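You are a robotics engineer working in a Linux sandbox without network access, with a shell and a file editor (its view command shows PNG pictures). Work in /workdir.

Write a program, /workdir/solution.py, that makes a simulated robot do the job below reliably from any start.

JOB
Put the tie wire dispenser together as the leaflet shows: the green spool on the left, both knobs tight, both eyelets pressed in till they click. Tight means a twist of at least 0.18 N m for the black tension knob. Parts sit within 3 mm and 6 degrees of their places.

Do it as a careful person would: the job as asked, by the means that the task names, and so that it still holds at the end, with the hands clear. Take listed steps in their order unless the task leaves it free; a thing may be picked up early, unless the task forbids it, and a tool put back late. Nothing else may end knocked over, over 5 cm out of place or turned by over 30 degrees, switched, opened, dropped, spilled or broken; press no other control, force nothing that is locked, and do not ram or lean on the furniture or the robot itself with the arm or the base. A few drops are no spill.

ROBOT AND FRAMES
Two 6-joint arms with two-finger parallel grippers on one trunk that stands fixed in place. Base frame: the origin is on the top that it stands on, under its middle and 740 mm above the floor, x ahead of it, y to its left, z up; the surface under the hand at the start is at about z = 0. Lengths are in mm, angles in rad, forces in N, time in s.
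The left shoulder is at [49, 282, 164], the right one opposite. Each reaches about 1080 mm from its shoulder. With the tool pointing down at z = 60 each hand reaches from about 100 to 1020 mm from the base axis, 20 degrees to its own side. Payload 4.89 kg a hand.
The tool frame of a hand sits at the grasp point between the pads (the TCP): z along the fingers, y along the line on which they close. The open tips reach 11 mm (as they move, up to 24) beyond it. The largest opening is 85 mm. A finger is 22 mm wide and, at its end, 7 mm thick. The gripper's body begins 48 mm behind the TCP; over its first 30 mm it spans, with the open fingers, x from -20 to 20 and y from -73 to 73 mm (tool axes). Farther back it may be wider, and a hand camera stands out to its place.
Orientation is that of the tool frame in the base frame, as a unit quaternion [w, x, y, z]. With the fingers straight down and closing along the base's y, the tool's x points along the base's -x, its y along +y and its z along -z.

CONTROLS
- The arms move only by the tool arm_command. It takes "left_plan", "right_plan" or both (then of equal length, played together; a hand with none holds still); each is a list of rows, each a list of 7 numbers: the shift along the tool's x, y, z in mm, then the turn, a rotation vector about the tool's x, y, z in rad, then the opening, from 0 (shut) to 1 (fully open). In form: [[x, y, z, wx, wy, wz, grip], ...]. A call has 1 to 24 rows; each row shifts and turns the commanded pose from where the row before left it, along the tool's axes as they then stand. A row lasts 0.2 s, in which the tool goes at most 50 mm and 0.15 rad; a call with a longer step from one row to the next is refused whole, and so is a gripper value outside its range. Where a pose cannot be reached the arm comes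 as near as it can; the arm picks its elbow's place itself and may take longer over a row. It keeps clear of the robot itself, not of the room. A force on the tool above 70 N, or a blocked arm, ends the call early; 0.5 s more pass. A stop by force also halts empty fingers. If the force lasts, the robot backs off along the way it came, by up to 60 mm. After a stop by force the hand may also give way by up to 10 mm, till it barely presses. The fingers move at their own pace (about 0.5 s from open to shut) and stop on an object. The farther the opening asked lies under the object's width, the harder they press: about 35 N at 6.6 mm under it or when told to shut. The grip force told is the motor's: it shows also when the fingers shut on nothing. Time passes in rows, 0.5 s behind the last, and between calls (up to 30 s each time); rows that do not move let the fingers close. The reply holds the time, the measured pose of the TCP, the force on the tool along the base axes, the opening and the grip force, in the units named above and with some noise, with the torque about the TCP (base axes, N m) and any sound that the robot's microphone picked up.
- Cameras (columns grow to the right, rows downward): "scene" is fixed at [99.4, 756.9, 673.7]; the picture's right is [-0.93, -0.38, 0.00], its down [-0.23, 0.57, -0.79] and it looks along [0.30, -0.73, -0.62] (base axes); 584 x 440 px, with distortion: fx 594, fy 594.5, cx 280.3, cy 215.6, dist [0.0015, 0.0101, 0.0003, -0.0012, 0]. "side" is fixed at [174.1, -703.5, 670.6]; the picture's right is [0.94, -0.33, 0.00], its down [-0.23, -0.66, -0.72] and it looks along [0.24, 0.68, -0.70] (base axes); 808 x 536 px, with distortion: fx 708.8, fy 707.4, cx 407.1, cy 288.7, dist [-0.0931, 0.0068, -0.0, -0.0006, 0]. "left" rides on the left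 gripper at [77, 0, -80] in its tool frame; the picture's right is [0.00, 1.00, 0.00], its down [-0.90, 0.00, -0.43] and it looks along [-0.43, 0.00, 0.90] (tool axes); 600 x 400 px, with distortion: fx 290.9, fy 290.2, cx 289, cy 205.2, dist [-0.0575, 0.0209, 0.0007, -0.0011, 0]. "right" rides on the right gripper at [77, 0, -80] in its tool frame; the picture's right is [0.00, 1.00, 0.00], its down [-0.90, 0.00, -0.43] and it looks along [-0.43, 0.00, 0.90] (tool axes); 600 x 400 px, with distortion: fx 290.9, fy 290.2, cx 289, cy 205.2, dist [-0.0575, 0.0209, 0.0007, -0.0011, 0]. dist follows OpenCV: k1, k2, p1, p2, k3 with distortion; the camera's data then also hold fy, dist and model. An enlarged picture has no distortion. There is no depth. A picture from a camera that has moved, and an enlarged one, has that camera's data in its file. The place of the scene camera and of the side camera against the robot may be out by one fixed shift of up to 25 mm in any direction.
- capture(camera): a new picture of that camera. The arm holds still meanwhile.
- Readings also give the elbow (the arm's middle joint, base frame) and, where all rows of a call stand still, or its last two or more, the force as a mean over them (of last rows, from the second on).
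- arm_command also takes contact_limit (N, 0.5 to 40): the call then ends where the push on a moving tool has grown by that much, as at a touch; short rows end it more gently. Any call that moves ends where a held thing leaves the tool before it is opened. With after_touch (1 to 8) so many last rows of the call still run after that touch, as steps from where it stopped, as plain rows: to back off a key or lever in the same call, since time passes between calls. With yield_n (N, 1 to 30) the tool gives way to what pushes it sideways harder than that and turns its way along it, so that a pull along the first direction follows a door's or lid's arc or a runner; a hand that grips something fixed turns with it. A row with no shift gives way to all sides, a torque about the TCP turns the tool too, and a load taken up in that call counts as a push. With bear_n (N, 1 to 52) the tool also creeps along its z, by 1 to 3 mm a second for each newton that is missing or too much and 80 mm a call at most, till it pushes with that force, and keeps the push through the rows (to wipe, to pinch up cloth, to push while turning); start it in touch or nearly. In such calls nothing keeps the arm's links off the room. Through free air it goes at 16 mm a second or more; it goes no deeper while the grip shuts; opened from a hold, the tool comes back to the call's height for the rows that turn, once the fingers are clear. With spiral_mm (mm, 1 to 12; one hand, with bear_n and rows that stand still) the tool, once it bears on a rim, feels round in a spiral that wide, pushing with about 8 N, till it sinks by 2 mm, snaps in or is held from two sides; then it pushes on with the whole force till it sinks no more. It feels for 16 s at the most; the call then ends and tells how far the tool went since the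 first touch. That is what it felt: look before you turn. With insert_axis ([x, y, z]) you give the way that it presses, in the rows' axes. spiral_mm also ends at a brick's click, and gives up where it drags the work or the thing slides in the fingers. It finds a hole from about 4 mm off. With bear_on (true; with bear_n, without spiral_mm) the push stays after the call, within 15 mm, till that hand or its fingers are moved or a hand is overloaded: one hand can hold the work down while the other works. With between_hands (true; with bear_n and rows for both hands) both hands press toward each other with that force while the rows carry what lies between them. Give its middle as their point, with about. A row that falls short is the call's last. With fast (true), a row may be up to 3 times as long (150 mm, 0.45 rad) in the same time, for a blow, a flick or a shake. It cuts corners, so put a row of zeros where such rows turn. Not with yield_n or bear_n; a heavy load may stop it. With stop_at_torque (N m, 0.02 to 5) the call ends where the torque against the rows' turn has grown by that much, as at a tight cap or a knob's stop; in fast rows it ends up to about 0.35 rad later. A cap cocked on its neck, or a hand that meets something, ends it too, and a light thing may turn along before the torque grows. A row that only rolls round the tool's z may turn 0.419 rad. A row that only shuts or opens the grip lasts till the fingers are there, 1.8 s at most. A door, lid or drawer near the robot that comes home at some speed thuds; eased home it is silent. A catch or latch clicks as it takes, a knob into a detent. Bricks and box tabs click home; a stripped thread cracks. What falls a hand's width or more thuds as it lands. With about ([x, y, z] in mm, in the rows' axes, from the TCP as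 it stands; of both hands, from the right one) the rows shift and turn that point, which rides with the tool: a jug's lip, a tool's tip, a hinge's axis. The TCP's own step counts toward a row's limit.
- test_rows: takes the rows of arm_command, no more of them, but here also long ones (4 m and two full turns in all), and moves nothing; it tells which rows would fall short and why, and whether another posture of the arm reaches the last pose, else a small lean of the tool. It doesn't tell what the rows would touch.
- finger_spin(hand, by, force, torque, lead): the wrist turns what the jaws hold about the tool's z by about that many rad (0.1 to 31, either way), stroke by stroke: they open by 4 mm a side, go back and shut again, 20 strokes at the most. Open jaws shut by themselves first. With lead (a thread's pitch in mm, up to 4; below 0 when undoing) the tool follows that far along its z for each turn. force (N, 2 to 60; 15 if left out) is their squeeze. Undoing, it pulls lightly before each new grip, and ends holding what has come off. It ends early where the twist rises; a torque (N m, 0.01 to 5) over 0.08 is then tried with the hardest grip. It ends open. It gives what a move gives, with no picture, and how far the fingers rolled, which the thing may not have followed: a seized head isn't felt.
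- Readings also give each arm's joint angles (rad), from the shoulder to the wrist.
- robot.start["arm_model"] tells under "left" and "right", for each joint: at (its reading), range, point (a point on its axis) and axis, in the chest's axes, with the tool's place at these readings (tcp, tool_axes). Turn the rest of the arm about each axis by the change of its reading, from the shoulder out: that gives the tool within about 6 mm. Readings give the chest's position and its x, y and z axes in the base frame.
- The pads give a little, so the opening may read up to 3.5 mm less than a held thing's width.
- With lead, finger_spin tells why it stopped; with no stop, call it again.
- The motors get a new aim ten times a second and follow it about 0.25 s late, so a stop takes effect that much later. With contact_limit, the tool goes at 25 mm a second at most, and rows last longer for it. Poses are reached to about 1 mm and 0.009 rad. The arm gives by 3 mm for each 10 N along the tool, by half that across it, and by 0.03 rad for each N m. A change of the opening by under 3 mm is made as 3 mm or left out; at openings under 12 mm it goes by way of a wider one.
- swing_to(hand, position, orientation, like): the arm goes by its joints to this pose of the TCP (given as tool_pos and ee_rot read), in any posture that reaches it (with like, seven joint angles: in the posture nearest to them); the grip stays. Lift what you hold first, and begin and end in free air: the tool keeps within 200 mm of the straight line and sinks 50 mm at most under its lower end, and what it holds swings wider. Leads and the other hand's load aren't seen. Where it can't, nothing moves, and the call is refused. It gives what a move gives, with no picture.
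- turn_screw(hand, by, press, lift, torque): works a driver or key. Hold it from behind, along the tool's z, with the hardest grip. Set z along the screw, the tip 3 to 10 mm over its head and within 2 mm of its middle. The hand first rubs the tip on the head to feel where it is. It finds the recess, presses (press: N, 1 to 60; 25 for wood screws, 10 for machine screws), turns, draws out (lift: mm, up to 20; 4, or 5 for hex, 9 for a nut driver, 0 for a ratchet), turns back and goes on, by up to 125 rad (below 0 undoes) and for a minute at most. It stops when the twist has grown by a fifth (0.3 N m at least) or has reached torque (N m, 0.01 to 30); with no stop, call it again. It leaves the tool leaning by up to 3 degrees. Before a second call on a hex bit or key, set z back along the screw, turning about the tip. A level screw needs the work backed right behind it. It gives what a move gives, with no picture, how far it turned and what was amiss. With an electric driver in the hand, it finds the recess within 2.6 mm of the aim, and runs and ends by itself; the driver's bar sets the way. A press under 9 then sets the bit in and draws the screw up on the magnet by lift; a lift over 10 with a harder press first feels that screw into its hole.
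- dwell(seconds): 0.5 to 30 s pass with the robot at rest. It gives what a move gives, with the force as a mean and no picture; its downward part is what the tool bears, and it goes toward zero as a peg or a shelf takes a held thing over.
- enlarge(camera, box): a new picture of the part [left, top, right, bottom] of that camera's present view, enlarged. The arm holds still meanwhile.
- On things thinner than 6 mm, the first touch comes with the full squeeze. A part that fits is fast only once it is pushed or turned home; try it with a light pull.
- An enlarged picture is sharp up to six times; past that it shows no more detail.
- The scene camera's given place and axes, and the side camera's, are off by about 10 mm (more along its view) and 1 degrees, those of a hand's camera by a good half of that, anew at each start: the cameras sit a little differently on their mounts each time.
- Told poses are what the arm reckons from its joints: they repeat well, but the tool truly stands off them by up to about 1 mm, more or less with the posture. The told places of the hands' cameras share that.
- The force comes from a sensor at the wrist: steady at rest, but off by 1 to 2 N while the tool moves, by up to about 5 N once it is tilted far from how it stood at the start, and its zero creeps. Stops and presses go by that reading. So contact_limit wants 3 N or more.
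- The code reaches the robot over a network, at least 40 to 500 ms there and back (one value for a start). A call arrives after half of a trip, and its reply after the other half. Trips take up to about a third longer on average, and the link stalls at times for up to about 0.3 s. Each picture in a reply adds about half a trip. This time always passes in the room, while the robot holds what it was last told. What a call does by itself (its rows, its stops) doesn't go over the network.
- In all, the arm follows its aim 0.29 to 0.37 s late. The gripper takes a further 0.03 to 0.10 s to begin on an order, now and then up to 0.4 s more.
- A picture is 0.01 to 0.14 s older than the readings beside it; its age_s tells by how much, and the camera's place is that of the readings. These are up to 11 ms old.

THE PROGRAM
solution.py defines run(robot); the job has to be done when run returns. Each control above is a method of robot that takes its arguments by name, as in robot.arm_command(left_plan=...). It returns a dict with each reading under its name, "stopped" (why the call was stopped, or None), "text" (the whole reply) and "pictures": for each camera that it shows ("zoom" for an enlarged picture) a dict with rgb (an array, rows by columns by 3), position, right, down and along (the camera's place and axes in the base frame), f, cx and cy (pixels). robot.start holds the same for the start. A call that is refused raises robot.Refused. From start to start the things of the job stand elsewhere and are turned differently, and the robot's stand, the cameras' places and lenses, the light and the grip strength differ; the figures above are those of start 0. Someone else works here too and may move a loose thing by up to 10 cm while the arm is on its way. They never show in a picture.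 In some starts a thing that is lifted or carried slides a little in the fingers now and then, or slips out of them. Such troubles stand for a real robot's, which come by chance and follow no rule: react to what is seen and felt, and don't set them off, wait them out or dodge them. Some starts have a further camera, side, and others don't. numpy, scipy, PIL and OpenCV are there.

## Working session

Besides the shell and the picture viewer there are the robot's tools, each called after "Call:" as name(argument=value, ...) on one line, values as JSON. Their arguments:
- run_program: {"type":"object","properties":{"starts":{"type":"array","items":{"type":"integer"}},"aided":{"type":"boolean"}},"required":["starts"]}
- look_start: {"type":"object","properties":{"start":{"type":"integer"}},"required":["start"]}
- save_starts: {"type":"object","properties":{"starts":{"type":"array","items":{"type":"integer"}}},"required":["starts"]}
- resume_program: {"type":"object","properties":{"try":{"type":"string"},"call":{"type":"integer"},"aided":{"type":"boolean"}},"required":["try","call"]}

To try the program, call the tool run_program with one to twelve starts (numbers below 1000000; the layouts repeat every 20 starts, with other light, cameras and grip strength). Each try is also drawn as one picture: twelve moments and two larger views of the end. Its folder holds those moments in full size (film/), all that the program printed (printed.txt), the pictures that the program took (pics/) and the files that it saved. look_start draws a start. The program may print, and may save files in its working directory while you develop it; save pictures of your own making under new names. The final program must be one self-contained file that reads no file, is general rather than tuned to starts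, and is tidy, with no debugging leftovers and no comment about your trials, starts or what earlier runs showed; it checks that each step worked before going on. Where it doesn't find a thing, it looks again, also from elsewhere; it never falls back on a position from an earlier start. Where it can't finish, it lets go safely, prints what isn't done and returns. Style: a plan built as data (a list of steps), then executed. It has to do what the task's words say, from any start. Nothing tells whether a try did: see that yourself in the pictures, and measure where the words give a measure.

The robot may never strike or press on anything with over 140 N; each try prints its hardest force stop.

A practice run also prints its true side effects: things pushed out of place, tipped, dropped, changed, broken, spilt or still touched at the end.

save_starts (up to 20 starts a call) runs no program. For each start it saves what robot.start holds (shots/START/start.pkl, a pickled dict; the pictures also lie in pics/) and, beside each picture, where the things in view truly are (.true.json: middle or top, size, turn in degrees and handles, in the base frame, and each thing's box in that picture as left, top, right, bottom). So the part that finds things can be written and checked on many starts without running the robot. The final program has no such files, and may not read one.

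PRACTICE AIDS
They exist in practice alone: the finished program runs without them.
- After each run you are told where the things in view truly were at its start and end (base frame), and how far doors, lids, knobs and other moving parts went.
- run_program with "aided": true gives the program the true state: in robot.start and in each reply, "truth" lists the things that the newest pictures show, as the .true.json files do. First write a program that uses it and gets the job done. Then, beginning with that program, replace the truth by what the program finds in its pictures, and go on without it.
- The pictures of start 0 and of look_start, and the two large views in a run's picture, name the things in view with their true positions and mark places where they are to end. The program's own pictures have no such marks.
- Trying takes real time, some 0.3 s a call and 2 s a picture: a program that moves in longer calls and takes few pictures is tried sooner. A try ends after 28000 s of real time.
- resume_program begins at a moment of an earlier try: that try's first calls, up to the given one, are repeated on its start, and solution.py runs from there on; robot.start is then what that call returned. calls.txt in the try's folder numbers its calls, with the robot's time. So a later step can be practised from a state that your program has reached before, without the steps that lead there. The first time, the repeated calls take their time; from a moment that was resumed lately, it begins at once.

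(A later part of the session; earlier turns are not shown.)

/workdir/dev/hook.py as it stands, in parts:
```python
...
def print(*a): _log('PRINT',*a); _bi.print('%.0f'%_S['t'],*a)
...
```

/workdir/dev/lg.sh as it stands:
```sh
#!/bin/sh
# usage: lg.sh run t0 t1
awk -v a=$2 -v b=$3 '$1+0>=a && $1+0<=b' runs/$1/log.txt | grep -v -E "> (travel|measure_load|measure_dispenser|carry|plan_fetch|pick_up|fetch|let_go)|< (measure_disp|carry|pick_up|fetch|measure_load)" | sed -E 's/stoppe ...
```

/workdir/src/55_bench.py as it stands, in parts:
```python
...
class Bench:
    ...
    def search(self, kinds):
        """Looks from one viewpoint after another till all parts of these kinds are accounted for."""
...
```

Call:
run_program(starts=[0,11,18,2,8,13,211,207,225,204,209,220], aided=true)

```text
start 0: the program ran to its end; ended at 739 s after 489 calls; force stops 0; side effects: none; picture: runs/021_start0/film.png
truly, at the start (base frame, mm): wire guide bridge middle [441.0, -330.0, 43.0], turned 173.0 degrees; cork brake pad middle [343.0, 210.0, 19.0], turned 18.0 degrees; green wire spool middle [469.0, 384.0, 39.0], turned 143.0 degrees; blue thrust collar middle [206.0, 305.0, 13.0], turned -90.0 degrees; cork brake pad middle [315.0, 297.0, 19.0], turned -16.0 degrees; bare wire spool middle [424.0, 212.0, 39.0], turned -23.0 degrees; blue thrust collar middle [267.0, 133.0, 20.0], turned 63.0 degrees; black tension knob middle [189.0, -202.0, 8.0], turned -110.0 degrees; white guide eyelet middle [413.0, -256.0, 23.0], turned -95.0 degrees; black tension knob middle [205.0, -318.0, 14.0], turned 121.0 degrees; white guide eyelet middle [323.0, -277.0, 23.0], turned 83.0 degrees; tie wire leaflet middle [633.0, 64.0, 133.0], turned -92.0 degrees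; red dispenser foot middle [375.0, 30.0, 62.0], turned -90.0 degrees; tie wire work board middle [365.0, 30.0, 14.0], turned -90.0 degrees
truly, at the end (base frame, mm): wire guide bridge middle [333.0, 30.0, 59.0], turned -90.0 degrees; cork brake pad middle [403.0, 77.0, 34.0], turned 5.0 degrees; green wire spool middle [403.0, 78.0, 64.0], turned 98.0 degrees; blue thrust collar middle [402.0, 78.0, 95.0], turned -106.0 degrees; cork brake pad middle [402.0, -18.0, 34.0], turned -60.0 degrees; bare wire spool middle [403.0, -19.0, 64.0], turned -52.0 degrees; blue thrust collar middle [403.0, -18.0, 95.0], turned 48.0 degrees; black tension knob middle [402.0, -19.0, 109.0], turned 61.0 degrees; white guide eyelet middle [333.0, 78.0, 90.0], turned -170.0 degrees; black tension knob middle [402.0, 77.0, 109.0], turned -85.0 degrees; white guide eyelet middle [333.0, -18.0, 90.0], turned 128.0 degrees; orange work t-shirt middle [354.0, 608.0, 40.0], its own corners (two of the hem, then the upper outer ends) [[357.0, 726.0, 7.0], [365.0, 590.0, 1.0], [247.0, 707.0, 5.0], [420.0, 687.0, 1.0]], the middle of its top edge [334.0, 479.0, 10.0], 13% lying open
739 The dispenser is put together.

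start 11: the program ran to its end; ended at 873 s after 575 calls; force stops 0; side effects: none; picture: runs/021_start11/film.png
truly, at the start (base frame, mm): wire guide bridge middle [453.0, -336.0, 30.0], turned -155.0 degrees; cork brake pad middle [178.0, 376.0, 5.0], turned 175.0 degrees; green wire spool middle [443.0, 437.0, 39.0], turned -100.0 degrees; blue thrust collar middle [199.0, 120.0, 12.0], turned 100.0 degrees; cork brake pad middle [262.0, 26.0, 19.0], turned -61.0 degrees; bare wire spool middle [450.0, 240.0, 39.0], turned -90.0 degrees; blue thrust collar middle [170.0, 307.0, 6.0], turned -111.0 degrees; black tension knob middle [246.0, -182.0, 22.0], turned 123.0 degrees; white guide eyelet middle [376.0, -179.0, 23.0], turned -96.0 degrees; black tension knob middle [202.0, -312.0, 11.0], turned -106.0 degrees; white guide eyelet middle [407.0, -230.0, 23.0], turned -123.0 degrees; tie wire leaflet middle [647.0, 40.0, 133.0], turned -88.0 degrees; red dispenser foot middle [375.0, 30.0, 62.0], turned -90.0 degrees; tie wire work board middle [365.0, 30.0, 14.0], turned -90.0 degrees
truly, at the end (base frame, mm): wire guide bridge middle [333.0, 30.0, 59.0], turned -90.0 degrees; cork brake pad middle [402.0, -19.0, 34.0], turned 150.0 degrees; green wire spool middle [403.0, 77.0, 64.0], turned -159.0 degrees; blue thrust collar middle [402.0, 78.0, 95.0], turned -163.0 degrees; cork brake pad middle [402.0, 77.0, 34.0], turned -45.0 degrees; bare wire spool middle [402.0, -19.0, 64.0], turned -133.0 degrees; blue thrust collar middle [402.0, -19.0, 95.0], turned -112.0 degrees; black tension knob middle [402.0, -18.0, 109.0], turned -90.0 degrees; white guide eyelet middle [333.0, -18.0, 90.0], turned -66.0 degrees; black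 tension knob middle [402.0, 78.0, 109.0], turned 23.0 degrees; white guide eyelet middle [333.0, 78.0, 90.0], turned -97.0 degrees; orange work t-shirt middle [354.0, 608.0, 40.0], its own corners (two of the hem, then the upper outer ends) [[357.0, 726.0, 7.0], [365.0, 590.0, 1.0], [247.0, 707.0, 5.0], [420.0, 687.0, 1.0]], the middle of its top edge [334.0, 479.0, 10.0], 13% lying open
707 guide bridge: the guide bridge is no longer in the left hand
873 The dispenser is put together.

start 18: the program ran to its end; ended at 727 s after 463 calls; force stops 0; side effects: none; picture: runs/021_start18/film.png
truly, at the start (base frame, mm): wire guide bridge middle [466.0, -183.0, 43.0], turned -136.0 degrees; cork brake pad middle [174.0, 230.0, 5.0], turned -150.0 degrees; green wire spool middle [377.0, 233.0, 39.0], turned -54.0 degrees; blue thrust collar middle [218.0, 412.0, 20.0], turned 121.0 degrees; cork brake pad middle [224.0, 155.0, 19.0], turned -62.0 degrees; bare wire spool middle [492.0, 164.0, 39.0], turned 12.0 degrees; blue thrust collar middle [320.0, 334.0, 20.0], turned -19.0 degrees; black tension knob middle [193.0, -259.0, 8.0], turned 169.0 degrees; white guide eyelet middle [350.0, -215.0, 23.0], turned 28.0 degrees; black tension knob middle [190.0, -321.0, 8.0], turned -20.0 degrees; white guide eyelet middle [307.0, -285.0, 23.0], turned -55.0 degrees; tie wire leaflet middle [645.0, 30.0, 133.0], turned -90.0 degrees; red dispenser foot middle [375.0, 30.0, 62.0], turned -90.0 degrees
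truly, at the end (base frame, mm): wire guide bridge middle [333.0, 30.0, 59.0], turned -90.0 degrees; cork brake pad middle [402.0, -19.0, 34.0], turned -150.0 degrees; green wire spool middle [403.0, 78.0, 64.0], turned -74.0 degrees; blue thrust collar middle [403.0, 78.0, 95.0], turned 91.0 degrees; cork brake pad middle [403.0, 78.0, 34.0], turned -63.0 degrees; bare wire spool middle [403.0, -18.0, 64.0], turned -18.0 degrees; blue thrust collar middle [402.0, -18.0, 95.0], turned -81.0 degrees; black tension knob middle [403.0, 78.0, 109.0], turned -11.0 degrees; white guide eyelet middle [334.0, 78.0, 90.0], turned 52.0 degrees; black tension knob middle [402.0, -18.0, 109.0], turned -116.0 degrees; white guide eyelet middle [333.0, -18.0, 90.0], turned -10.0 degrees; orange work t-shirt middle [354.0, 608.0, 40.0], its own corners (two of the hem, then the upper outer ends) [[356.0, 726.0, 7.0], [365.0, 590.0, 1.0], [247.0, 707.0, 5.0], [420.0, 687.0, 1.0]], the middle of its top edge [334.0, 480.0, 10.0], 13% lying open
727 The dispenser is put together.

start 2: the program ran to its end; ended at 975 s after 512 calls; force stops 0; side effects: none; picture: runs/021_start2/film.png
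truly, at the start (base frame, mm): wire guide bridge middle [435.0, -401.0, 27.0], turned -34.0 degrees; cork brake pad middle [192.0, 336.0, 19.0], turned 50.0 degrees; green wire spool middle [412.0, 284.0, 39.0], turned -14.0 degrees; blue thrust collar middle [314.0, 87.0, 20.0], turned 110.0 degrees; cork brake pad middle [303.0, 257.0, 19.0], turned -10.0 degrees; bare wire spool middle [422.0, 105.0, 39.0], turned -56.0 degrees; blue thrust collar middle [136.0, 211.0, 6.0], turned -145.0 degrees; black tension knob middle [137.0, -285.0, 8.0], turned 13.0 degrees; white guide eyelet middle [257.0, -265.0, 23.0], turned 123.0 degrees; black tension knob middle [180.0, -361.0, 22.0], turned -53.0 degrees; white guide eyelet middle [290.0, -416.0, 23.0], turned 143.0 degrees; tie wire leaflet middle [591.0, -89.0, 133.0], turned -89.0 degrees; red dispenser foot middle [325.0, -70.0, 62.0], turned -90.0 degrees; tie wire work board middle [315.0, -70.0, 14.0], turned -90.0 degrees
truly, at the end (base frame, mm): wire guide bridge middle [283.0, -70.0, 59.0], turned -90.0 degrees; cork brake pad middle [352.0, -22.0, 34.0], turned 82.0 degrees; green wire spool middle [352.0, -22.0, 64.0], turned -59.0 degrees; cork brake pad middle [352.0, -118.0, 34.0], turned -59.0 degrees; bare wire spool middle [352.0, -118.0, 64.0], turned -71.0 degrees; blue thrust collar middle [352.0, -22.0, 95.0], turned -156.0 degrees; white guide eyelet middle [283.0, -22.0, 90.0], turned 167.0 degrees; black tension knob middle [352.0, -22.0, 109.0], turned -136.0 degrees; white guide eyelet middle [283.0, -118.0, 90.0], turned 158.0 degrees; orange work t-shirt middle [304.0, 508.0, 40.0], its own corners (two of the hem, then the upper outer ends) [[307.0, 626.0, 7.0], [315.0, 490.0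, 1.0], [197.0, 607.0, 5.0], [370.0, 587.0, 1.0]], the middle of its top edge [284.0, 379.0, 10.0], 13% lying open
975 The dispenser is put together.

start 8: the program ran to its end; ended at 847 s after 468 calls; force stops 0; side effects: none; picture: runs/021_start8/film.png
truly, at the start (base frame, mm): wire guide bridge middle [486.0, -330.0, 22.0], turned 2.0 degrees; cork brake pad middle [259.0, 114.0, 19.0], turned -128.0 degrees; green wire spool middle [494.0, 367.0, 39.0], turned 176.0 degrees; blue thrust collar middle [270.0, 221.0, 20.0], turned 75.0 degrees; cork brake pad middle [342.0, 167.0, 19.0], turned -33.0 degrees; bare wire spool middle [413.0, 180.0, 39.0], turned 176.0 degrees; blue thrust collar middle [337.0, 408.0, 20.0], turned 108.0 degrees; black tension knob middle [243.0, -193.0, 22.0], turned 82.0 degrees; white guide eyelet middle [366.0, -117.0, 23.0], turned 120.0 degrees; black tension knob middle [186.0, -239.0, 8.0], turned -57.0 degrees; white guide eyelet middle [315.0, -297.0, 23.0], turned -79.0 degrees; tie wire leaflet middle [629.0, 48.0, 133.0], turned -90.0 degrees; red dispenser foot middle [375.0, 30.0, 62.0], turned -90.0 degrees; tie wire work board middle [365.0, 30.0, 14.0], turned -90.0 degrees; orange work t-shirt middle [354.0, 608.0, 40.0], its own corners (two of the hem, then the upper outer ends) [[357.0, 726.0, 7.0], [365.0, 590.0, 1.0], [247.0, 707.0, 5.0], [420.0, 687.0, 1.0]], the middle of its top edge [334.0, 479.0, 10.0], 13% lying open
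truly, at the end (base frame, mm): wire guide bridge middle [333.0, 30.0, 59.0], turned -90.0 degrees; cork brake pad middle [402.0, 78.0, 34.0], turned -132.0 degrees; green wire spool middle [402.0, 78.0, 64.0], turned 130.0 degrees; blue thrust collar middle [402.0, -19.0, 95.0], turned 45.0 degrees; cork brake pad middle [401.0, -19.0, 34.0], turned -139.0 degrees; bare wire spool middle [402.0, -19.0, 64.0], turned 146.0 degrees; blue thrust collar middle [402.0, 78.0, 95.0], turned 46.0 degrees; black tension knob middle [401.0, -18.0, 109.0], turned -133.0 degrees; white guide eyelet middle [333.0, 78.0, 90.0], turned 113.0 degrees; black tension knob middle [402.0, 78.0, 109.0], turned 98.0 degrees; white guide eyelet middle [332.0, -18.0, 90.0], turned -23.0 degrees; orange work t-shirt middle [354.0, 608.0, 40.0], its own corners (two of the hem, then the upper outer ends) [[357.0, 726.0, 7.0], [365.0, 590.0, 1.0], [247.0, 707.0, 5.0], [420.0, 687.0, 1.0]], the middle of its top edge [334.0, 479.0, 10.0], 13% lying open
847 The dispenser is put together.

start 13: the program ran to its end; ended at 752 s after 533 calls; force stops 0; side effects: none; picture: runs/021_start13/film.png
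truly, at the start (base frame, mm): wire guide bridge middle [392.0, -427.0, 43.0], turned 168.0 degrees; cork brake pad middle [149.0, 91.0, 12.0], turned -56.0 degrees; green wire spool middle [456.0, 371.0, 39.0], turned -15.0 degrees; blue thrust collar middle [128.0, 168.0, 6.0], turned 125.0 degrees; cork brake pad middle [243.0, 348.0, 19.0], turned 1.0 degrees; bare wire spool middle [346.0, 175.0, 39.0], turned 116.0 degrees; blue thrust collar middle [218.0, 9.0, 20.0], turned 69.0 degrees; black tension knob middle [142.0, -227.0, 8.0], turned -154.0 degrees; white guide eyelet middle [215.0, -137.0, 23.0], turned 112.0 degrees; black tension knob middle [198.0, -309.0, 22.0], turned 14.0 degrees; white guide eyelet middle [252.0, -319.0, 23.0], turned 81.0 degrees; tie wire leaflet middle [593.0, -60.0, 133.0], turned -92.0 degrees; red dispenser foot middle [325.0, -20.0, 62.0], turned -90.0 degrees; tie wire work board middle [315.0, -20.0, 14.0], turned -90.0 degrees
truly, at the end (base frame, mm): wire guide bridge middle [283.0, -20.0, 59.0], turned -90.0 degrees; cork brake pad middle [353.0, 28.0, 34.0], turned -82.0 degrees; green wire spool middle [352.0, 28.0, 64.0], turned -59.0 degrees; blue thrust collar middle [353.0, 28.0, 95.0], turned 125.0 degrees; cork brake pad middle [352.0, -68.0, 34.0], turned -53.0 degrees; bare wire spool middle [352.0, -68.0, 64.0], turned 86.0 degrees; blue thrust collar middle [352.0, -68.0, 95.0], turned 56.0 degrees; black tension knob middle [352.0, -68.0, 109.0], turned 4.0 degrees; white guide eyelet middle [283.0, 28.0, 90.0], turned 127.0 degrees; black tension knob middle [352.0, 28.0, 109.0], turned -179.0 degrees; white guide eyelet middle [283.0, -68.0, 90.0], turned 124.0 degrees; orange work t-shirt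 middle [304.0, 558.0, 40.0], its own corners (two of the hem, then the upper outer ends) [[307.0, 676.0, 7.0], [315.0, 540.0, 1.0], [197.0, 657.0, 5.0], [370.0, 637.0, 1.0]], the middle of its top edge [284.0, 429.0, 10.0], 13% lying open
116 right brake pad: the fingers missed the brake pad
127 right brake pad: the brake pad isn't where it was seen
752 The dispenser is put together.

start 211: the program ran to its end; ended at 834 s after 482 calls; force stops 0; side effects: none; picture: runs/021_start211/film.png
truly, at the start (base frame, mm): wire guide bridge middle [453.0, -336.0, 30.0], turned -155.0 degrees; cork brake pad middle [178.0, 376.0, 5.0], turned 175.0 degrees; green wire spool middle [443.0, 437.0, 39.0], turned -100.0 degrees; blue thrust collar middle [199.0, 120.0, 12.0], turned 100.0 degrees; cork brake pad middle [262.0, 26.0, 19.0], turned -61.0 degrees; bare wire spool middle [450.0, 240.0, 39.0], turned -90.0 degrees; blue thrust collar middle [170.0, 307.0, 6.0], turned -111.0 degrees; black tension knob middle [246.0, -182.0, 22.0], turned 123.0 degrees; white guide eyelet middle [376.0, -179.0, 23.0], turned -96.0 degrees; black tension knob middle [202.0, -312.0, 11.0], turned -106.0 degrees; white guide eyelet middle [407.0, -230.0, 23.0], turned -123.0 degrees; orange work t-shirt middle [354.0, 608.0, 40.0], its own corners (two of the hem, then the upper outer ends) [[356.0, 726.0, 7.0], [365.0, 590.0, 1.0], [247.0, 707.0, 5.0], [420.0, 687.0, 1.0]], the middle of its top edge [334.0, 480.0, 10.0], 13% lying open; tie wire leaflet middle [647.0, 40.0, 133.0], turned -88.0 degrees
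truly, at the end (base frame, mm): wire guide bridge middle [333.0, 30.0, 59.0], turned -90.0 degrees; cork brake pad middle [402.0, -18.0, 34.0], turned 148.0 degrees; green wire spool middle [402.0, 77.0, 64.0], turned -159.0 degrees; blue thrust collar middle [402.0, 78.0, 95.0], turned 144.0 degrees; cork brake pad middle [402.0, 77.0, 34.0], turned -61.0 degrees; bare wire spool middle [402.0, -19.0, 64.0], turned -135.0 degrees; blue thrust collar middle [402.0, -19.0, 95.0], turned -112.0 degrees; black tension knob middle [402.0, -18.0, 109.0], turned -95.0 degrees; white guide eyelet middle [333.0, -18.0, 90.0], turned -66.0 degrees; black tension knob middle [402.0, 78.0, 109.0], turned 24.0 degrees; white guide eyelet middle [333.0, 78.0, 90.0], turned -63.0 degrees; orange work t-shirt middle [354.0, 608.0, 40.0], its own corners (two of the hem, then the upper outer ends) [[356.0, 726.0, 7.0], [365.0, 590.0, 1.0], [247.0, 707.0, 5.0], [420.0, 687.0, 1.0]], the middle of its top edge [334.0, 480.0, 10.0], 13% lying open
834 The dispenser is put together.

start 207: the program ran to its end; ended at 891 s after 543 calls; force stops 0; side effects: none; picture: runs/021_start207/film.png
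truly, at the start (base frame, mm): wire guide bridge middle [291.0, -416.0, 16.0], turned -33.0 degrees; cork brake pad middle [271.0, 103.0, 19.0], turned 2.0 degrees; green wire spool middle [430.0, 388.0, 39.0], turned -15.0 degrees; blue thrust collar middle [183.0, 353.0, 6.0], turned -26.0 degrees; cork brake pad middle [317.0, 254.0, 19.0], turned -136.0 degrees; bare wire spool middle [425.0, 248.0, 39.0], turned 47.0 degrees; blue thrust collar middle [218.0, 293.0, 20.0], turned 161.0 degrees; black tension knob middle [250.0, -170.0, 22.0], turned 144.0 degrees; white guide eyelet middle [346.0, -186.0, 23.0], turned 39.0 degrees; black tension knob middle [224.0, -260.0, 22.0], turned 135.0 degrees; white guide eyelet middle [375.0, -290.0, 24.0], turned -90.0 degrees; tie wire leaflet middle [651.0, 6.0, 133.0], turned -89.0 degrees; red dispenser foot middle [375.0, 30.0, 62.0], turned -90.0 degrees; tie wire work board middle [365.0, 30.0, 14.0], turned -90.0 degrees
truly, at the end (base frame, mm): wire guide bridge middle [333.0, 30.0, 59.0], turned -90.0 degrees; cork brake pad middle [403.0, 78.0, 34.0], turned -15.0 degrees; green wire spool middle [402.0, 78.0, 64.0], turned -60.0 degrees; blue thrust collar middle [402.0, 78.0, 95.0], turned 151.0 degrees; cork brake pad middle [402.0, -18.0, 34.0], turned 161.0 degrees; bare wire spool middle [403.0, -18.0, 64.0], turned 2.0 degrees; blue thrust collar middle [402.0, -18.0, 95.0], turned 143.0 degrees; black tension knob middle [402.0, -18.0, 109.0], turned -85.0 degrees; white guide eyelet middle [333.0, -18.0, 90.0], turned 172.0 degrees; black tension knob middle [402.0, 78.0, 109.0], turned -59.0 degrees; white guide eyelet middle [333.0, 78.0, 90.0], turned -45.0 degrees; orange work t-shirt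 middle [354.0, 608.0, 40.0], its own corners (two of the hem, then the upper outer ends) [[357.0, 726.0, 7.0], [365.0, 590.0, 1.0], [247.0, 707.0, 5.0], [420.0, 687.0, 1.0]], the middle of its top edge [334.0, 479.0, 10.0], 13% lying open
95 left brake pad: the fingers missed the brake pad
106 left brake pad: the brake pad isn't where it was seen
890 The dispenser is put together.

start 225: the program ran to its end; ended at 982 s after 516 calls; force stops 0; side effects: none; picture: runs/021_start225/film.png
truly, at the start (base frame, mm): wire guide bridge middle [396.0, -366.0, 23.0], turned 146.0 degrees; cork brake pad middle [349.0, 408.0, 19.0], turned 177.0 degrees; green wire spool middle [506.0, 369.0, 39.0], turned 161.0 degrees; blue thrust collar middle [305.0, 222.0, 20.0], turned 115.0 degrees; cork brake pad middle [250.0, 412.0, 19.0], turned 77.0 degrees; bare wire spool middle [418.0, 230.0, 39.0], turned -87.0 degrees; blue thrust collar middle [219.0, 276.0, 20.0], turned 179.0 degrees; black tension knob middle [224.0, -268.0, 22.0], turned 159.0 degrees; white guide eyelet middle [385.0, -191.0, 23.0], turned 39.0 degrees; black tension knob middle [280.0, -300.0, 22.0], turned -90.0 degrees; white guide eyelet middle [375.0, -290.0, 24.0], turned -90.0 degrees; tie wire leaflet middle [640.0, -33.0, 133.0], turned -92.0 degrees; red dispenser foot middle [375.0, 30.0, 62.0], turned -90.0 degrees; tie wire work board middle [365.0, 30.0, 14.0], turned -90.0 degrees
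truly, at the end (base frame, mm): wire guide bridge middle [333.0, 30.0, 59.0], turned 90.0 degrees; cork brake pad middle [402.0, 78.0, 34.0], turned 115.0 degrees; green wire spool middle [402.0, 78.0, 64.0], turned 116.0 degrees; blue thrust collar middle [402.0, 78.0, 95.0], turned 101.0 degrees; cork brake pad middle [402.0, -18.0, 34.0], turned 49.0 degrees; bare wire spool middle [402.0, -18.0, 64.0], turned -118.0 degrees; blue thrust collar middle [402.0, -19.0, 95.0], turned 135.0 degrees; black tension knob middle [401.0, -18.0, 109.0], turned -27.0 degrees; white guide eyelet middle [333.0, -18.0, 90.0], turned 69.0 degrees; black tension knob middle [402.0, 78.0, 109.0], turned 92.0 degrees; white guide eyelet middle [333.0, 78.0, 90.0], turned -45.0 degrees; orange work t-shirt middle [354.0, 608.0, 40.0], its own corners (two of the hem, then the upper outer ends) [[357.0, 726.0, 7.0], [365.0, 590.0, 1.0], [247.0, 707.0, 5.0], [420.0, 687.0, 1.0]], the middle of its top edge [334.0, 479.0, 10.0], 13% lying open
322 left thrust collar: the thrust collar has been moved
338 left thrust collar: the thrust collar isn't where it was seen
982 The dispenser is put together.

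start 204: the program ran to its end; ended at 929 s after 560 calls; force stops 0; side effects: none; picture: runs/021_start204/film.png
truly, at the start (base frame, mm): wire guide bridge middle [426.0, -353.0, 30.0], turned -145.0 degrees; cork brake pad middle [178.0, 291.0, 19.0], turned 144.0 degrees; green wire spool middle [444.0, 298.0, 39.0], turned -132.0 degrees; blue thrust collar middle [176.0, 232.0, 20.0], turned -21.0 degrees; cork brake pad middle [189.0, 374.0, 19.0], turned -153.0 degrees; bare wire spool middle [389.0, 129.0, 39.0], turned 104.0 degrees; blue thrust collar middle [260.0, 325.0, 20.0], turned -168.0 degrees; black tension knob middle [213.0, -278.0, 22.0], turned -22.0 degrees; white guide eyelet middle [302.0, -220.0, 23.0], turned 35.0 degrees; black tension knob middle [215.0, -367.0, 22.0], turned -49.0 degrees; white guide eyelet middle [306.0, -407.0, 23.0], turned 144.0 degrees; tie wire leaflet middle [597.0, 92.0, 133.0], turned -91.0 degrees; red dispenser foot middle [325.0, -20.0, 62.0], turned -90.0 degrees; tie wire work board middle [315.0, -20.0, 14.0], turned -90.0 degrees
truly, at the end (base frame, mm): wire guide bridge middle [283.0, -20.0, 59.0], turned 90.0 degrees; cork brake pad middle [352.0, -68.0, 34.0], turned 127.0 degrees; green wire spool middle [352.0, 28.0, 64.0], turned -161.0 degrees; blue thrust collar middle [351.0, 28.0, 95.0], turned -23.0 degrees; cork brake pad middle [352.0, 28.0, 34.0], turned 2.0 degrees; bare wire spool middle [352.0, -68.0, 64.0], turned 85.0 degrees; blue thrust collar middle [352.0, -68.0, 95.0], turned 147.0 degrees; black tension knob middle [352.0, -68.0, 109.0], turned 158.0 degrees; white guide eyelet middle [282.0, 28.0, 90.0], turned 65.0 degrees; black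 tension knob middle [352.0, 28.0, 109.0], turned 136.0 degrees; white guide eyelet middle [283.0, -68.0, 90.0], turned -140.0 degrees; orange work t-shirt middle [304.0, 558.0, 40.0], its own corners (two of the hem, then the upper outer ends) [[307.0, 676.0, 7.0], [315.0, 540.0, 1.0], [197.0, 657.0, 5.0], [370.0, 637.0, 1.0]], the middle of its top edge [284.0, 429.0, 10.0], 13% lying open
133 left brake pad: the brake pad is no longer in the left hand
350 left knob started: the fingers missed the tension knob
362 left knob started: the tension knob isn't where it was seen
735 guide bridge: the guide bridge isn't where it was seen
929 The dispenser is put together.

start 209: the program ran to its end; ended at 744 s after 490 calls; force stops 0; side effects: none; picture: runs/021_start209/film.png
truly, at the start (base frame, mm): wire guide bridge middle [465.0, -310.0, 30.0], turned -135.0 degrees; cork brake pad middle [199.0, 351.0, 12.0], turned 114.0 degrees; green wire spool middle [566.0, 396.0, 28.0], turned 93.0 degrees; blue thrust collar middle [287.0, 414.0, 20.0], turned -139.0 degrees; cork brake pad middle [186.0, 212.0, 5.0], turned 22.0 degrees; bare wire spool middle [431.0, 190.0, 39.0], turned 88.0 degrees; blue thrust collar middle [309.0, 294.0, 20.0], turned 113.0 degrees; black tension knob middle [191.0, -201.0, 8.0], turned 159.0 degrees; white guide eyelet middle [337.0, -185.0, 23.0], turned -178.0 degrees; black tension knob middle [248.0, -235.0, 22.0], turned 165.0 degrees; white guide eyelet middle [329.0, -361.0, 23.0], turned -92.0 degrees; tie wire leaflet middle [634.0, 12.0, 133.0], turned -91.0 degrees; red dispenser foot middle [375.0, 30.0, 62.0], turned -90.0 degrees; tie wire work board middle [365.0, 30.0, 14.0],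 turned -90.0 degrees
truly, at the end (base frame, mm): wire guide bridge middle [333.0, 30.0, 59.0], turned 90.0 degrees; cork brake pad middle [402.0, -18.0, 34.0], turned 93.0 degrees; green wire spool middle [402.0, 77.0, 64.0], turned -131.0 degrees; blue thrust collar middle [403.0, -19.0, 95.0], turned 146.0 degrees; cork brake pad middle [403.0, 78.0, 34.0], turned 10.0 degrees; bare wire spool middle [402.0, -18.0, 64.0], turned 58.0 degrees; blue thrust collar middle [402.0, 77.0, 95.0], turned 80.0 degrees; black tension knob middle [402.0, -18.0, 109.0], turned -25.0 degrees; white guide eyelet middle [333.0, 78.0, 90.0], turned -148.0 degrees; black tension knob middle [402.0, 78.0, 109.0], turned -23.0 degrees; white guide eyelet middle [333.0, -18.0, 90.0], turned -31.0 degrees; orange work t-shirt middle [354.0, 608.0, 40.0], its own corners (two of the hem, then the upper outer ends) [[357.0, 726.0, 7.0], [365.0, 590.0, 1.0], [247.0, 707.0, 5.0], [420.0, 687.0, 1.0]], the middle of its top edge [334.0, 479.0, 10.0], 13% lying open
91 left brake pad: the brake pad has been moved
104 left brake pad: the brake pad isn't where it was seen
744 The dispenser is put together.

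start 220: the program ran to its end; ended at 872 s after 515 calls; force stops 0; side effects: none; picture: runs/021_start220/film.png
truly, at the start (base frame, mm): wire guide bridge middle [441.0, -330.0, 43.0], turned 173.0 degrees; cork brake pad middle [343.0, 210.0, 19.0], turned 18.0 degrees; green wire spool middle [469.0, 384.0, 39.0], turned 143.0 degrees; blue thrust collar middle [206.0, 305.0, 13.0], turned -90.0 degrees; cork brake pad middle [315.0, 297.0, 19.0], turned -16.0 degrees; bare wire spool middle [424.0, 212.0, 39.0], turned -23.0 degrees; blue thrust collar middle [267.0, 133.0, 20.0], turned 63.0 degrees; black tension knob middle [189.0, -202.0, 8.0], turned -110.0 degrees; white guide eyelet middle [413.0, -256.0, 23.0], turned -95.0 degrees; black tension knob middle [205.0, -318.0, 14.0], turned 121.0 degrees; white guide eyelet middle [323.0, -277.0, 23.0], turned 83.0 degrees; tie wire leaflet middle [633.0, 64.0, 133.0], turned -92.0 degrees; red dispenser foot middle [375.0, 30.0, 62.0], turned -90.0 degrees; tie wire work board middle [365.0, 30.0, 14.0], turned -90.0 degrees
truly, at the end (base frame, mm): wire guide bridge middle [333.0, 30.0, 59.0], turned -90.0 degrees; cork brake pad middle [402.0, 77.0, 34.0], turned 8.0 degrees; green wire spool middle [402.0, 78.0, 64.0], turned 98.0 degrees; blue thrust collar middle [401.0, 78.0, 95.0], turned -105.0 degrees; cork brake pad middle [401.0, -18.0, 34.0], turned -60.0 degrees; bare wire spool middle [402.0, -19.0, 64.0], turned -53.0 degrees; blue thrust collar middle [402.0, -19.0, 95.0], turned 49.0 degrees; black tension knob middle [402.0, 78.0, 109.0], turned 73.0 degrees; white guide eyelet middle [333.0, 78.0, 90.0], turned 165.0 degrees; black tension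 knob middle [401.0, -18.0, 109.0], turned -126.0 degrees; white guide eyelet middle [332.0, -18.0, 90.0], turned 127.0 degrees; orange work t-shirt middle [354.0, 608.0, 40.0], its own corners (two of the hem, then the upper outer ends) [[357.0, 726.0, 7.0], [365.0, 590.0, 1.0], [247.0, 707.0, 5.0], [420.0, 687.0, 1.0]], the middle of its top edge [334.0, 479.0, 10.0], 13% lying open
872 The dispenser is put together.
```

View /workdir/runs/021_start2/film.png

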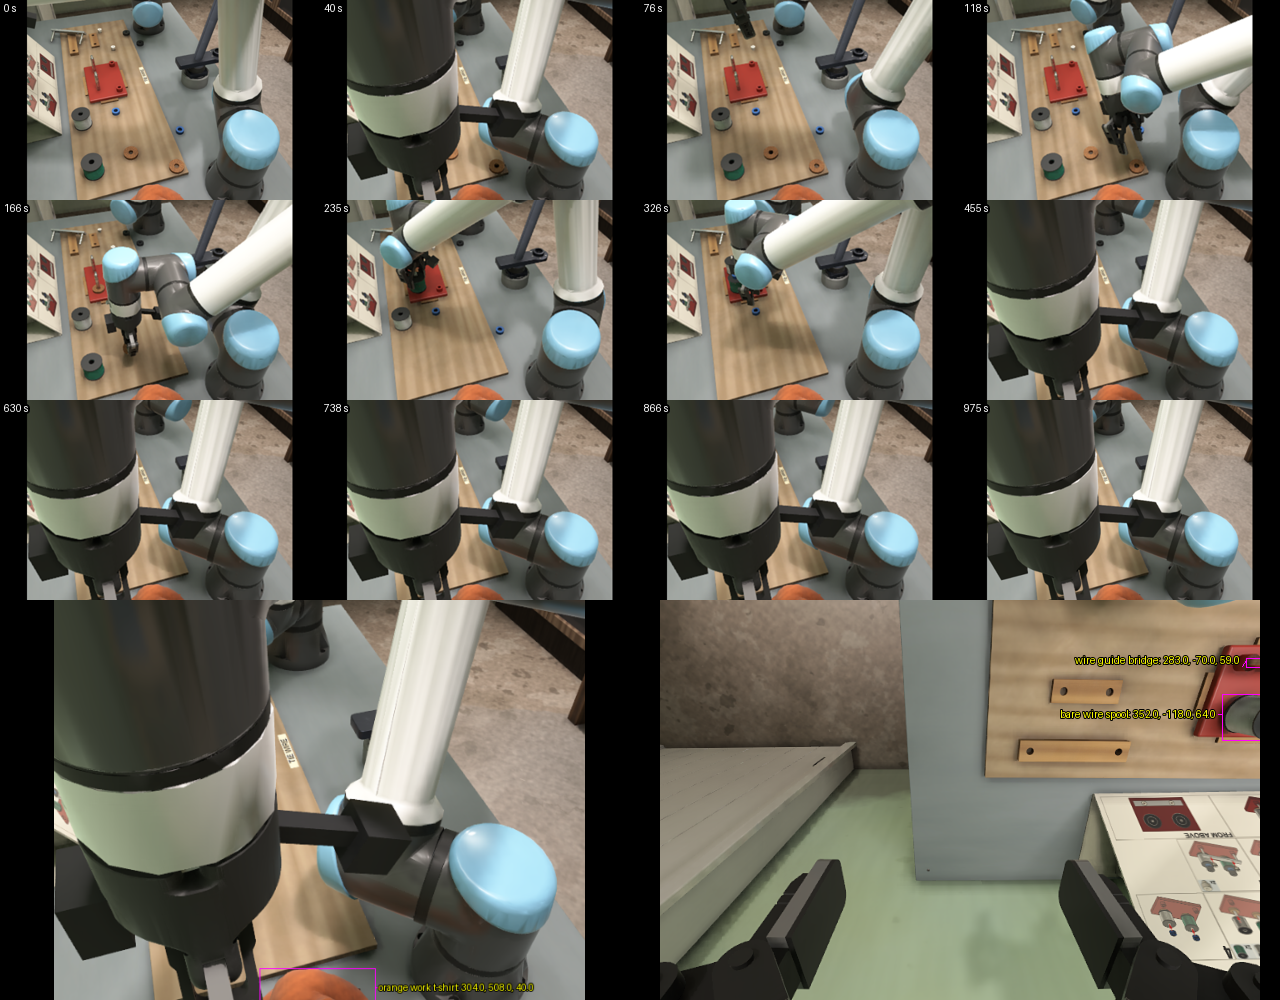

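```bash
cd /workdir; ls runs/021_start2 | grep -v '^v' ; sh dev/lg.sh 021_start2 0 2000 | grep -E "knob|draw_tight|tighten" | cut -c1-170 | head -60
```

```text
calls.txt
film
film.png
log.txt
pics
printed.txt
solution.py
 67.4 #014 recognise <tension knob [179.5 -362. 22. ]> -> <tension knob [180.7 -359.7 28. ]> m 0.77 err [0.7 1.3 3.5] tilt 0/0 0.4s
 67.4 #015 recognise <tension knob [142. -288.5 22. ]> -> <tension knob [139.4 -284.2 15.9]> m 0.81 err [2.4 0.8 5.4] tilt 0/0 0.5s
 347.7 > place <seat tension knob +48>
 347.7 > inspect right <tension knob [180.7 -359.7 28. ]>
 358.1 #056 recognise <tension knob [180.7 -359.7 28. ]> -> <tension knob [179.4 -360.6 25.9]> m 0.94 err [-0.6 0.4 1.4] tilt 0/0 0.5s
 363.9 #057 recognise <tension knob [179.4 -360.6 25.9]> -> <tension knob [179.4 -360.5 25.9]> m 0.94 0.84 err [-0.6 0.5 1.4] tilt 0/0 1.1s
 363.9 < inspect <tension knob [179.4 -361.5 24.7]>
 363.9 > grasp right <tension knob [179.4 -361.5 24.7]> <top tau -30 held [0. 0. 19.4] z[-0.5 0. -0.866]> 49.60 <tension knob [179.4 -361.5 24.7]>
 369.8 #058 refit <tension knob [179.4 -361.5 24.7]> -> <tension knob [179.7 -361.1 24.7]> m 0.91 err [-0.3 -0.1 0.2] tilt 0/0 0.0s
 386.4 #059 fit_held <tension knob [342.5 -250.6 40.2] z[-0.003 0.002 1. ]> -> <tension knob [342.6 -250.5 40.3] z[-0.008 0.008 1. ]> m 0.89 err [-0.4 -0.5 -0.2] tilt 1/0
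 392.5 > inspect right <tension knob [343.2 -250.4 24.6] z[0. 0.005 1. ]>
 394.8 #060 recognise <tension knob [343.2 -250.4 24.6]> -> <tension knob [342.7 -249.5 25.9]> m 0.79 err [-0.3 0.5 1.4] tilt 0/0 0.6s
 399.7 #061 recognise <tension knob [342.7 -249.5 25.9]> -> <tension knob [343.3 -250.4 24.9]> m 0.79 0.86 err [0.3 -0.4 0.4] tilt 0/0 1.4s
 399.7 < inspect <tension knob [343.3 -250.5 24.7]>
 399.7 > grasp right <tension knob [343.3 -250.5 24.7]> <top tau 0 held [0. 0. 19.4] z[0. 0. -1.]> 49.60 <tension knob [343.3 -250.5 24.7]>
 407.0 #062 refit <tension knob [343.3 -250.5 24.7]> -> <tension knob [342.9 -250.2 24.7]> m 0.87 err [-0.1 -0.2 0.2] tilt 0/0 0.0s
 415.1 > put_in right <seat tension knob +48>
 424.6 #063 fit_held <tension knob [327.7 -28.6 136.3] z[-0.002 -0.002 1. ]> -> <tension knob [327.6 -28.7 136.5] z[0.01 0.002 1. ]> m 0.87 err [-0.4 -0.7 -0. ] tilt 1/2 
 443.5 > find_seated right <seat tension knob +48>
 443.5 #065 refit <tension knob [352.5 -22.5 116.2]> -> <tension knob [352.2 -22.3 118.2]> m 0.78 err [0.2 -0.3 0.7] tilt 0/0 0.0s
 443.5 < find_seated <tension knob [352.2 -22.3 118.2]>
 443.5 > tighten <seat tension knob +48>
 443.5 > stand_over <seat tension knob +48>
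 446.1 > find_seated right <seat tension knob +48>
 446.1 #066 refit <tension knob [352.5 -22.5 116.2]> -> <tension knob [352.3 -22.2 118.3]> m 0.81 err [0.3 -0.2 0.8] tilt 0/0 0.0s
 446.1 < find_seated <tension knob [352.3 -22.2 118.3]>
 527.2 > draw_tight right [352.3 -22.2 133.1]
 540.8 < draw_tight True
 544.1 > place <seat tension knob -48>
 544.1 > inspect right <tension knob [139.4 -284.2 15.9]>
 548.4 #067 recognise <tension knob [139.4 -284.2 15.9]> -> <tension knob [136.2 -285.1 12.2]> m 0.94 err [-0.8 -0.1 1.7] tilt 0/0 0.5s
 557.4 #068 recognise <tension knob [136.2 -285.1 12.2]> -> <tension knob [136.4 -285. 11.1]> m 0.92 0.83 err [-0.6 -0. 0.6] tilt 0/0 1.2s
 557.4 < inspect <tension knob [136.4 -285.3 10.7]>
 557.4 > grasp right <tension knob [136.4 -285.3 10.7]> <top tau 45 held [-4. 0. 19.4] z[0.707 0. -0.707]> 49.60 <tension knob [136.4 -285.3 10.7]>
 565.3 #069 refit <tension knob [136.4 -285.3 10.7]> -> <tension knob [136.4 -284.6 10.7]> m 0.87 err [-0.6 0.4 0.2] tilt 0/0 0.0s
 577.3 #070 fit_held <tension knob [342.9 -250.7 39.5] z[-0.004 -0. 1. ]> -> <tension knob [342.6 -250.8 39.6] z[-0.007 -0. 1. ]> m 0.89 err [-0.4 0.2 0.1] tilt 0/2 0.1s
 583.6 > inspect right <tension knob [342.8 -250.7 24.2] z[-0.009 -0.003 1. ]>
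 585.9 #071 recognise <tension knob [342.8 -250.7 24.2]> -> <tension knob [343. -250.8 26.8]> m 0.96 err [0. 0.2 2.3] tilt 0/0 0.4s
 590.0 #072 recognise <tension knob [343. -250.8 26.8]> -> <tension knob [342.8 -250.6 25. ]> m 0.93 0.86 err [-0.2 0.4 0.5] tilt 0/0 1.0s
 590.0 < inspect <tension knob [343.1 -250.6 24.7]>
 590.0 > grasp right <tension knob [343.1 -250.6 24.7]> <top tau 0 held [0. 0. 19.4] z[0. 0. -1.]> 49.60 <tension knob [343.1 -250.6 24.7]>
 594.0 #073 refit <tension knob [343.1 -250.6 24.7]> -> <tension knob [343.2 -250.4 24.7]> m 0.85 err [0.2 0.6 0.2] tilt 0/0 0.0s
 602.0 > put_in right <seat tension knob -48>
 611.1 #074 fit_held <tension knob [326.3 -124.8 136.7] z[-0.001 -0.006 1. ]> -> <tension knob [326.8 -124.9 136.4] z[0.008 -0.003 1. ]> m 0.89 err [-0.3 0.1 -0.1] tilt 1
 630.1 > find_seated right <seat tension knob -48>
 630.1 #076 refit <tension knob [351.5 -118.5 116.2]> -> <tension knob [351.7 -118.2 118.2]> m 0.78 err [-0.3 -0.2 0.7] tilt 0/0 0.0s
 630.1 < find_seated <tension knob [351.7 -118.2 118.2]>
 630.1 > tighten <seat tension knob -48>
 630.1 > stand_over <seat tension knob -48>
 632.9 > find_seated right <seat tension knob -48>
 632.9 #077 refit <tension knob [351.5 -118.5 116.2]> -> <tension knob [351.8 -118.2 118.3]> m 0.79 err [-0.2 -0.2 0.8] tilt 0/0 0.0s
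 632.9 < find_seated <tension knob [351.8 -118.2 118.3]>
 714.8 > draw_tight right [351.8 -118.2 133.1]
 737.6 < draw_tight True
```

```bash
cd /workdir && cat > dev/tq.py <<'E'
import sys,re,glob
for f in sorted(sum([glob.glob(f'runs/{a}*/log.txt') for a in sys.argv[1:]],[])):
    L=open(f).read().split('\n'); on=False; out=[]
    for l in L:
        if '> draw_tight' in l: on=True; T=[]
        elif '< draw_tight' in l: on=False; out.append('%s n%d g%s %s'%(l.split()[-1][0],len(T)-2,g,' '.join('%d'%round(100*(t-T[0])) for t in T[2:][-6:])))
        elif on and 'Tz' in l: T.append(float(re.search(r'Tz (\S+)',l)[1])); g=re.search(r' g (\S+)',l)[1]
    print(f.split('/')[1][4:],' | '.join(out))
E
python dev/tq.py 021 020; cat runs/02[01]*/log.txt | grep -E "^ *[0-9.]+ +c[0-9]+ " | sed -E 's/.*j6 -?[0-9.]+ //; s/stopped in.*//; s/ time.*//' | sort | uniq -c | sort -rn | head; grep -h -i -E "thud|crack|knock" runs/02[01]*/log.txt | cut -c1-200
```

```text
start0 T n10 g32.3 19 25 7 12 22 30 | T n9 g33.6 7 8 15 20 25 29
start11 T n20 g24.5 26 28 24 21 19 17 | T n20 g23.0 21 14 17 12 0 15
start15 T n8 g29.1 13 18 23 27 26 34 | T n6 g29.5 9 14 14 18 24 31
start16 T n7 g38.8 9 12 14 25 21 36 | T n6 g38.9 4 8 13 15 19 28
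start17 T n15 g25.7 14 -2 13 23 27 35 | T n5 g25.7 12 15 26 24 32
start18 T n8 g40.7 12 18 26 27 22 45 | T n10 g40.6 15 20 26 27 22 40
start19 T n7 g24.6 13 11 16 18 27 32 | T n12 g24.5 14 10 15 17 22 32
start5 T n11 g35.3 12 15 8 23 27 36 | T n6 g37.6 10 12 11 16 19 28
start6 T n6 g34.7 11 12 11 17 22 33 | T n8 g34.6 13 6 8 22 21 32
start9 T n7 g26.8 5 7 13 16 18 29 | T n8 g26.6 3 10 14 18 15 28
start0 T n10 g32.3 18 4 9 25 18 29 | T n9 g33.8 17 11 20 20 24 30
start11 T n14 g24.9 13 7 13 22 25 32 | T n10 g24.9 14 20 23 17 24 32
start13 T n20 g18.7 19 17 16 9 16 27 | T n8 g19.0 14 12 22 17 16 28
start18 T n8 g41.4 17 20 19 21 23 34 | T n8 g40.7 9 14 20 23 27 30
start2 T n6 g36.8 8 4 11 11 13 30 | T n11 g33.9 17 6 13 14 23 31
start204 T n8 g37.5 12 16 20 20 24 32 | T n6 g37.5 5 19 13 11 20 29
start207 T n12 g27.3 17 15 23 25 27 33 | T n8 g26.3 11 10 17 20 20 28
start209 T n6 g43.6 9 11 14 16 24 29 | T n5 g44.1 11 11 2 17 28
start211 T n8 g42.2 14 16 20 26 26 36 | T n5 g42.4 3 17 18 19 31
start220 T n8 g38.4 18 20 26 22 27 30 | T n5 g38.9 11 12 13 18 31
start225 T n11 g33.4 22 22 3 25 23 33 | T n8 g34.3 8 16 8 20 21 29
start8 T n7 g23.4 11 14 18 18 25 29 | T n5 g23.5 5 16 12 17 29
   6601   
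    443  
     39 snap  
      2 thud 
      1 snap 
 703.5       c415 L 15  [244.7  53.4 165.5] F [ 0.1  0.6 -0.2] Tz 0.000 w 0.0 g 19.6 j6 -0.81 thud stopped in row 15 (left hand): the held thing left the tool; the commanded pose is now the measured o
 706.6       c433 L 15  [243.7  54.  165.1] F [-0.4  0.5 -0.2] Tz 0.000 w 0.0 g 17.6 j6 -0.80 thud stopped in row 15 (left hand): the held thing left the tool; the commanded pose is now the measured o
```

```bash
cd /workdir && sh dev/lg.sh 021_start13 0 2000 >/dev/null; awk '/> tighten/{c++} c==1' runs/021_start13/log.txt | sed -n 1,62p | cut -c1-175; grep -n "" runs/021_start13/calls.txt | sed -n 1,3p
```

```text
 356.5  > tighten <seat tension knob +48>
 356.5   > stand_over <seat tension knob +48>
 356.5    > travel right [351.9  27.4 186.3] z[ 0.  0. -1.] 43.60
 357.9     c300 R 2  [351.9  28.1 185.8] F [ 0.  -0.4 -0.3] Tz 0.020 w 44.0 g 0.1 j6 1.88   
 357.9    > find_seated right <seat tension knob +48>
 357.9     #071 refit <tension knob [351.9  27.4 115.3] z[-0. -0.  1.]> -> <tension knob [351.9  27.6 117.2] z[-0. -0.  1.]> m 0.79 err [-0.1 -0.4 -0.3] tilt 0/0  0.1s
 357.9    < find_seated <tension knob [351.9  27.6 117.2] z[-0. -0.  1.]>
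 357.9   < stand_over [right, [351.9  27.6 111.3] z[ 0.  0. -1.]]
 359.1   c302 R 2  [351.7  27.8 154.1] F [-0.1 -0.3  0. ] Tz 0.030 w 44.0 g 0.0 j6 1.88   
 360.8   c303 R 5 {'contact_limit': 6.0} [351.8  27.5 132.1] F [-0.7 -0.4 -0.1] Tz 0.020 w 44.0 g 0.1 j6 1.88   
 360.8   > wind_back right [351.9  27.6 132.2]
 364.7    c304 R 16  [351.9  28.1 131.8] F [-0.2 -0.2 -0.1] Tz 0.010 w 44.0 g 0.0 j6 -2.80   
 364.7   < wind_back 0.01
 368.9   c305 R 14 {'stop_at_torque': 0.11} [351.6  28.4 131. ] F [-2.8  3.   0.2] Tz 0.050 w 32.0 g 19.9 j6 2.40   
 368.9   > wind_back right [351.9  27.6 132.2]
 373.6    c306 R 17  [352.1  27.4 131.8] F [-0.1 -0.6 -0.7] Tz 0.010 w 44.0 g 0.1 j6 -2.80   
 373.6   < wind_back 0.01
 378.5   c307 R 14 {'stop_at_torque': 0.11} [351.5  28.1 130.7] F [-3.   0.7 -0.1] Tz 0.040 w 32.0 g 19.1 j6 2.40   
 378.5   > wind_back right [351.9  27.6 132.2]
 382.8    c308 R 17  [351.6  27.8 130.9] F [ 0.  -1.  -0.3] Tz 0.010 w 44.0 g 0.2 j6 -2.80   
 382.8   < wind_back 0.01
 386.9   c309 R 14 {'stop_at_torque': 0.11} [351.5  28.  130.1] F [-3.   0.  -0.3] Tz 0.040 w 32.0 g 18.8 j6 2.40   
 386.9   > wind_back right [351.9  27.6 132.2]
 391.2    c310 R 17  [351.8  27.9 131. ] F [ 0.2 -0.3 -0.4] Tz 0.010 w 44.0 g 0.1 j6 -2.80   
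 391.2   < wind_back 0.01
 396.5   c311 R 14 {'stop_at_torque': 0.11} [351.7  28.2 129.8] F [-2.8  0.4 -0.3] Tz 0.040 w 31.6 g 18.9 j6 2.40   
 396.5   > wind_back right [351.9  27.6 132.2]
 400.7    c312 R 17  [351.6  27.9 130.5] F [-0.2 -0.4 -0.3] Tz 0.010 w 44.0 g 0.1 j6 -2.80   
 400.7   < wind_back 0.01
 406.0   c313 R 14 {'stop_at_torque': 0.11} [351.6  28.1 129.5] F [-4.1  0.5  0.3] Tz 0.030 w 31.6 g 19.0 j6 2.40   
 406.0   > wind_back right [351.9  27.6 132.2]
 410.3    c314 R 17  [351.9  28.  130.3] F [ 0.  -0.4  0.3] Tz 0.010 w 43.5 g 0.0 j6 -2.80   
 410.3   < wind_back 0.01
 416.4   c315 R 24 {'stop_at_torque': 0.11} [351.2  27.7 129.8] F [-2.9  0.2 -0.2] Tz 0.040 w 31.3 g 18.7 j6 0.42   
 416.4   > wind_back right [351.9  27.6 132.2]
 419.6    c316 R 12  [352.1  27.4 131. ] F [-0.8 -0.8 -0.6] Tz 0.010 w 43.5 g 0.0 j6 -2.81   
 419.6   < wind_back 0.01
 426.7   c317 R 24 {'stop_at_torque': 0.11} [351.   27.6 130.4] F [-3.4  1.  -0.3] Tz 0.050 w 31.6 g 18.7 j6 0.42   
 426.7   > wind_back right [351.9  27.6 132.2]
 430.0    c318 R 12  [351.7  27.6 131.6] F [-0.7 -0.5 -0.4] Tz 0.010 w 44.0 g 0.0 j6 -2.80   
 430.0   < wind_back 0.01
 432.6   c319 R 24 {'stop_at_torque': 0.11} [351.5  27.9 131.7] F [-0.4 -0.3  0.2] Tz -0.070 w 32.0 g 19.8 j6 -2.33  stopped in row 6 (right hand): the torque grew by the amou
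 432.6   > draw_tight right [351.9  27.6 132.2]
 432.6    > wind_back right [351.9  27.6 132.2]
 434.6     c320 R 6  [351.6  27.6 132.3] F [-0.8 -0.5  0.3] Tz 0.010 w 44.0 g 0.1 j6 -2.81   
 434.6    < wind_back 0.01
 436.3    c321 R 1  [351.6  27.7 132.5] F [-0.6 -0.5  0.1] Tz 0.020 w 31.6 g 19.8 j6 -2.81   
 437.6    c322 R 3  [351.6  27.6 132.5] F [-0.5 -0.3 -0.2] Tz 0.090 w 31.6 g 19.8 j6 -2.75   
 438.9    c323 R 3  [351.6  27.6 132.5] F [-0.6 -1.  -0.6] Tz 0.080 w 31.6 g 19.6 j6 -2.69   
 440.1    c324 R 3  [351.6  27.6 132.4] F [-0.6 -0.5 -0.3] Tz 0.100 w 31.6 g 19.9 j6 -2.63   
 441.4    c325 R 3  [351.6  27.6 132.4] F [-0.8 -0.1  0.1] Tz 0.150 w 31.6 g 19.4 j6 -2.57   
 442.7    c326 R 3  [351.6  27.6 132.4] F [-0.5 -0.5 -0.1] Tz 0.070 w 31.3 g 18.4 j6 -2.51   
 443.9    c327 R 3  [351.7  27.6 132.5] F [-0.5 -0.7 -0.1] Tz 0.100 w 30.8 g 18.5 j6 -2.45   
 445.2    c328 R 3  [351.7  27.5 132.5] F [-1.  -1.1  0. ] Tz 0.150 w 30.8 g 18.3 j6 -2.39   
 446.5    c329 R 3  [351.7  27.5 132.4] F [-1.3 -1.3  0.9] Tz 0.160 w 30.8 g 18.4 j6 -2.33   
 447.8    c330 R 3  [351.7  27.5 132.4] F [ 0.2 -0.1 -0.1] Tz 0.220 w 30.8 g 18.0 j6 -2.27   
 449.0    c331 R 3  [351.7  27.5 132.4] F [-0.8 -0.9  0.5] Tz 0.290 w 31.3 g 18.5 j6 -2.21   
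 450.3    c332 R 3  [351.7  27.4 132.4] F [-1.8 -1.5  1.1] Tz 0.280 w 31.3 g 18.8 j6 -2.15   
 451.6    c333 R 3  [351.7  27.4 132.4] F [-1.6 -1.3  1.1] Tz 0.240 w 31.6 g 19.8 j6 -2.09   
 452.8    c334 R 3  [351.7  27.4 132.4] F [ 0.7  0.8 -0.2] Tz 0.270 w 31.6 g 19.8 j6 -2.03   
 454.1    c335 R 3  [351.7  27.4 132.3] F [ 0.4  0.2 -0.2] Tz 0.230 w 32.0 g 20.3 j6 -1.97   
 455.4    c336 R 3  [351.7  27.4 132.3] F [0.7 0.6 0. ] Tz 0.200 w 32.0 g 19.6 j6 -1.91   
1:1 1.3 s arm_command
2:2 2.8 s arm_command
3:3 2.9 s test_rows
```

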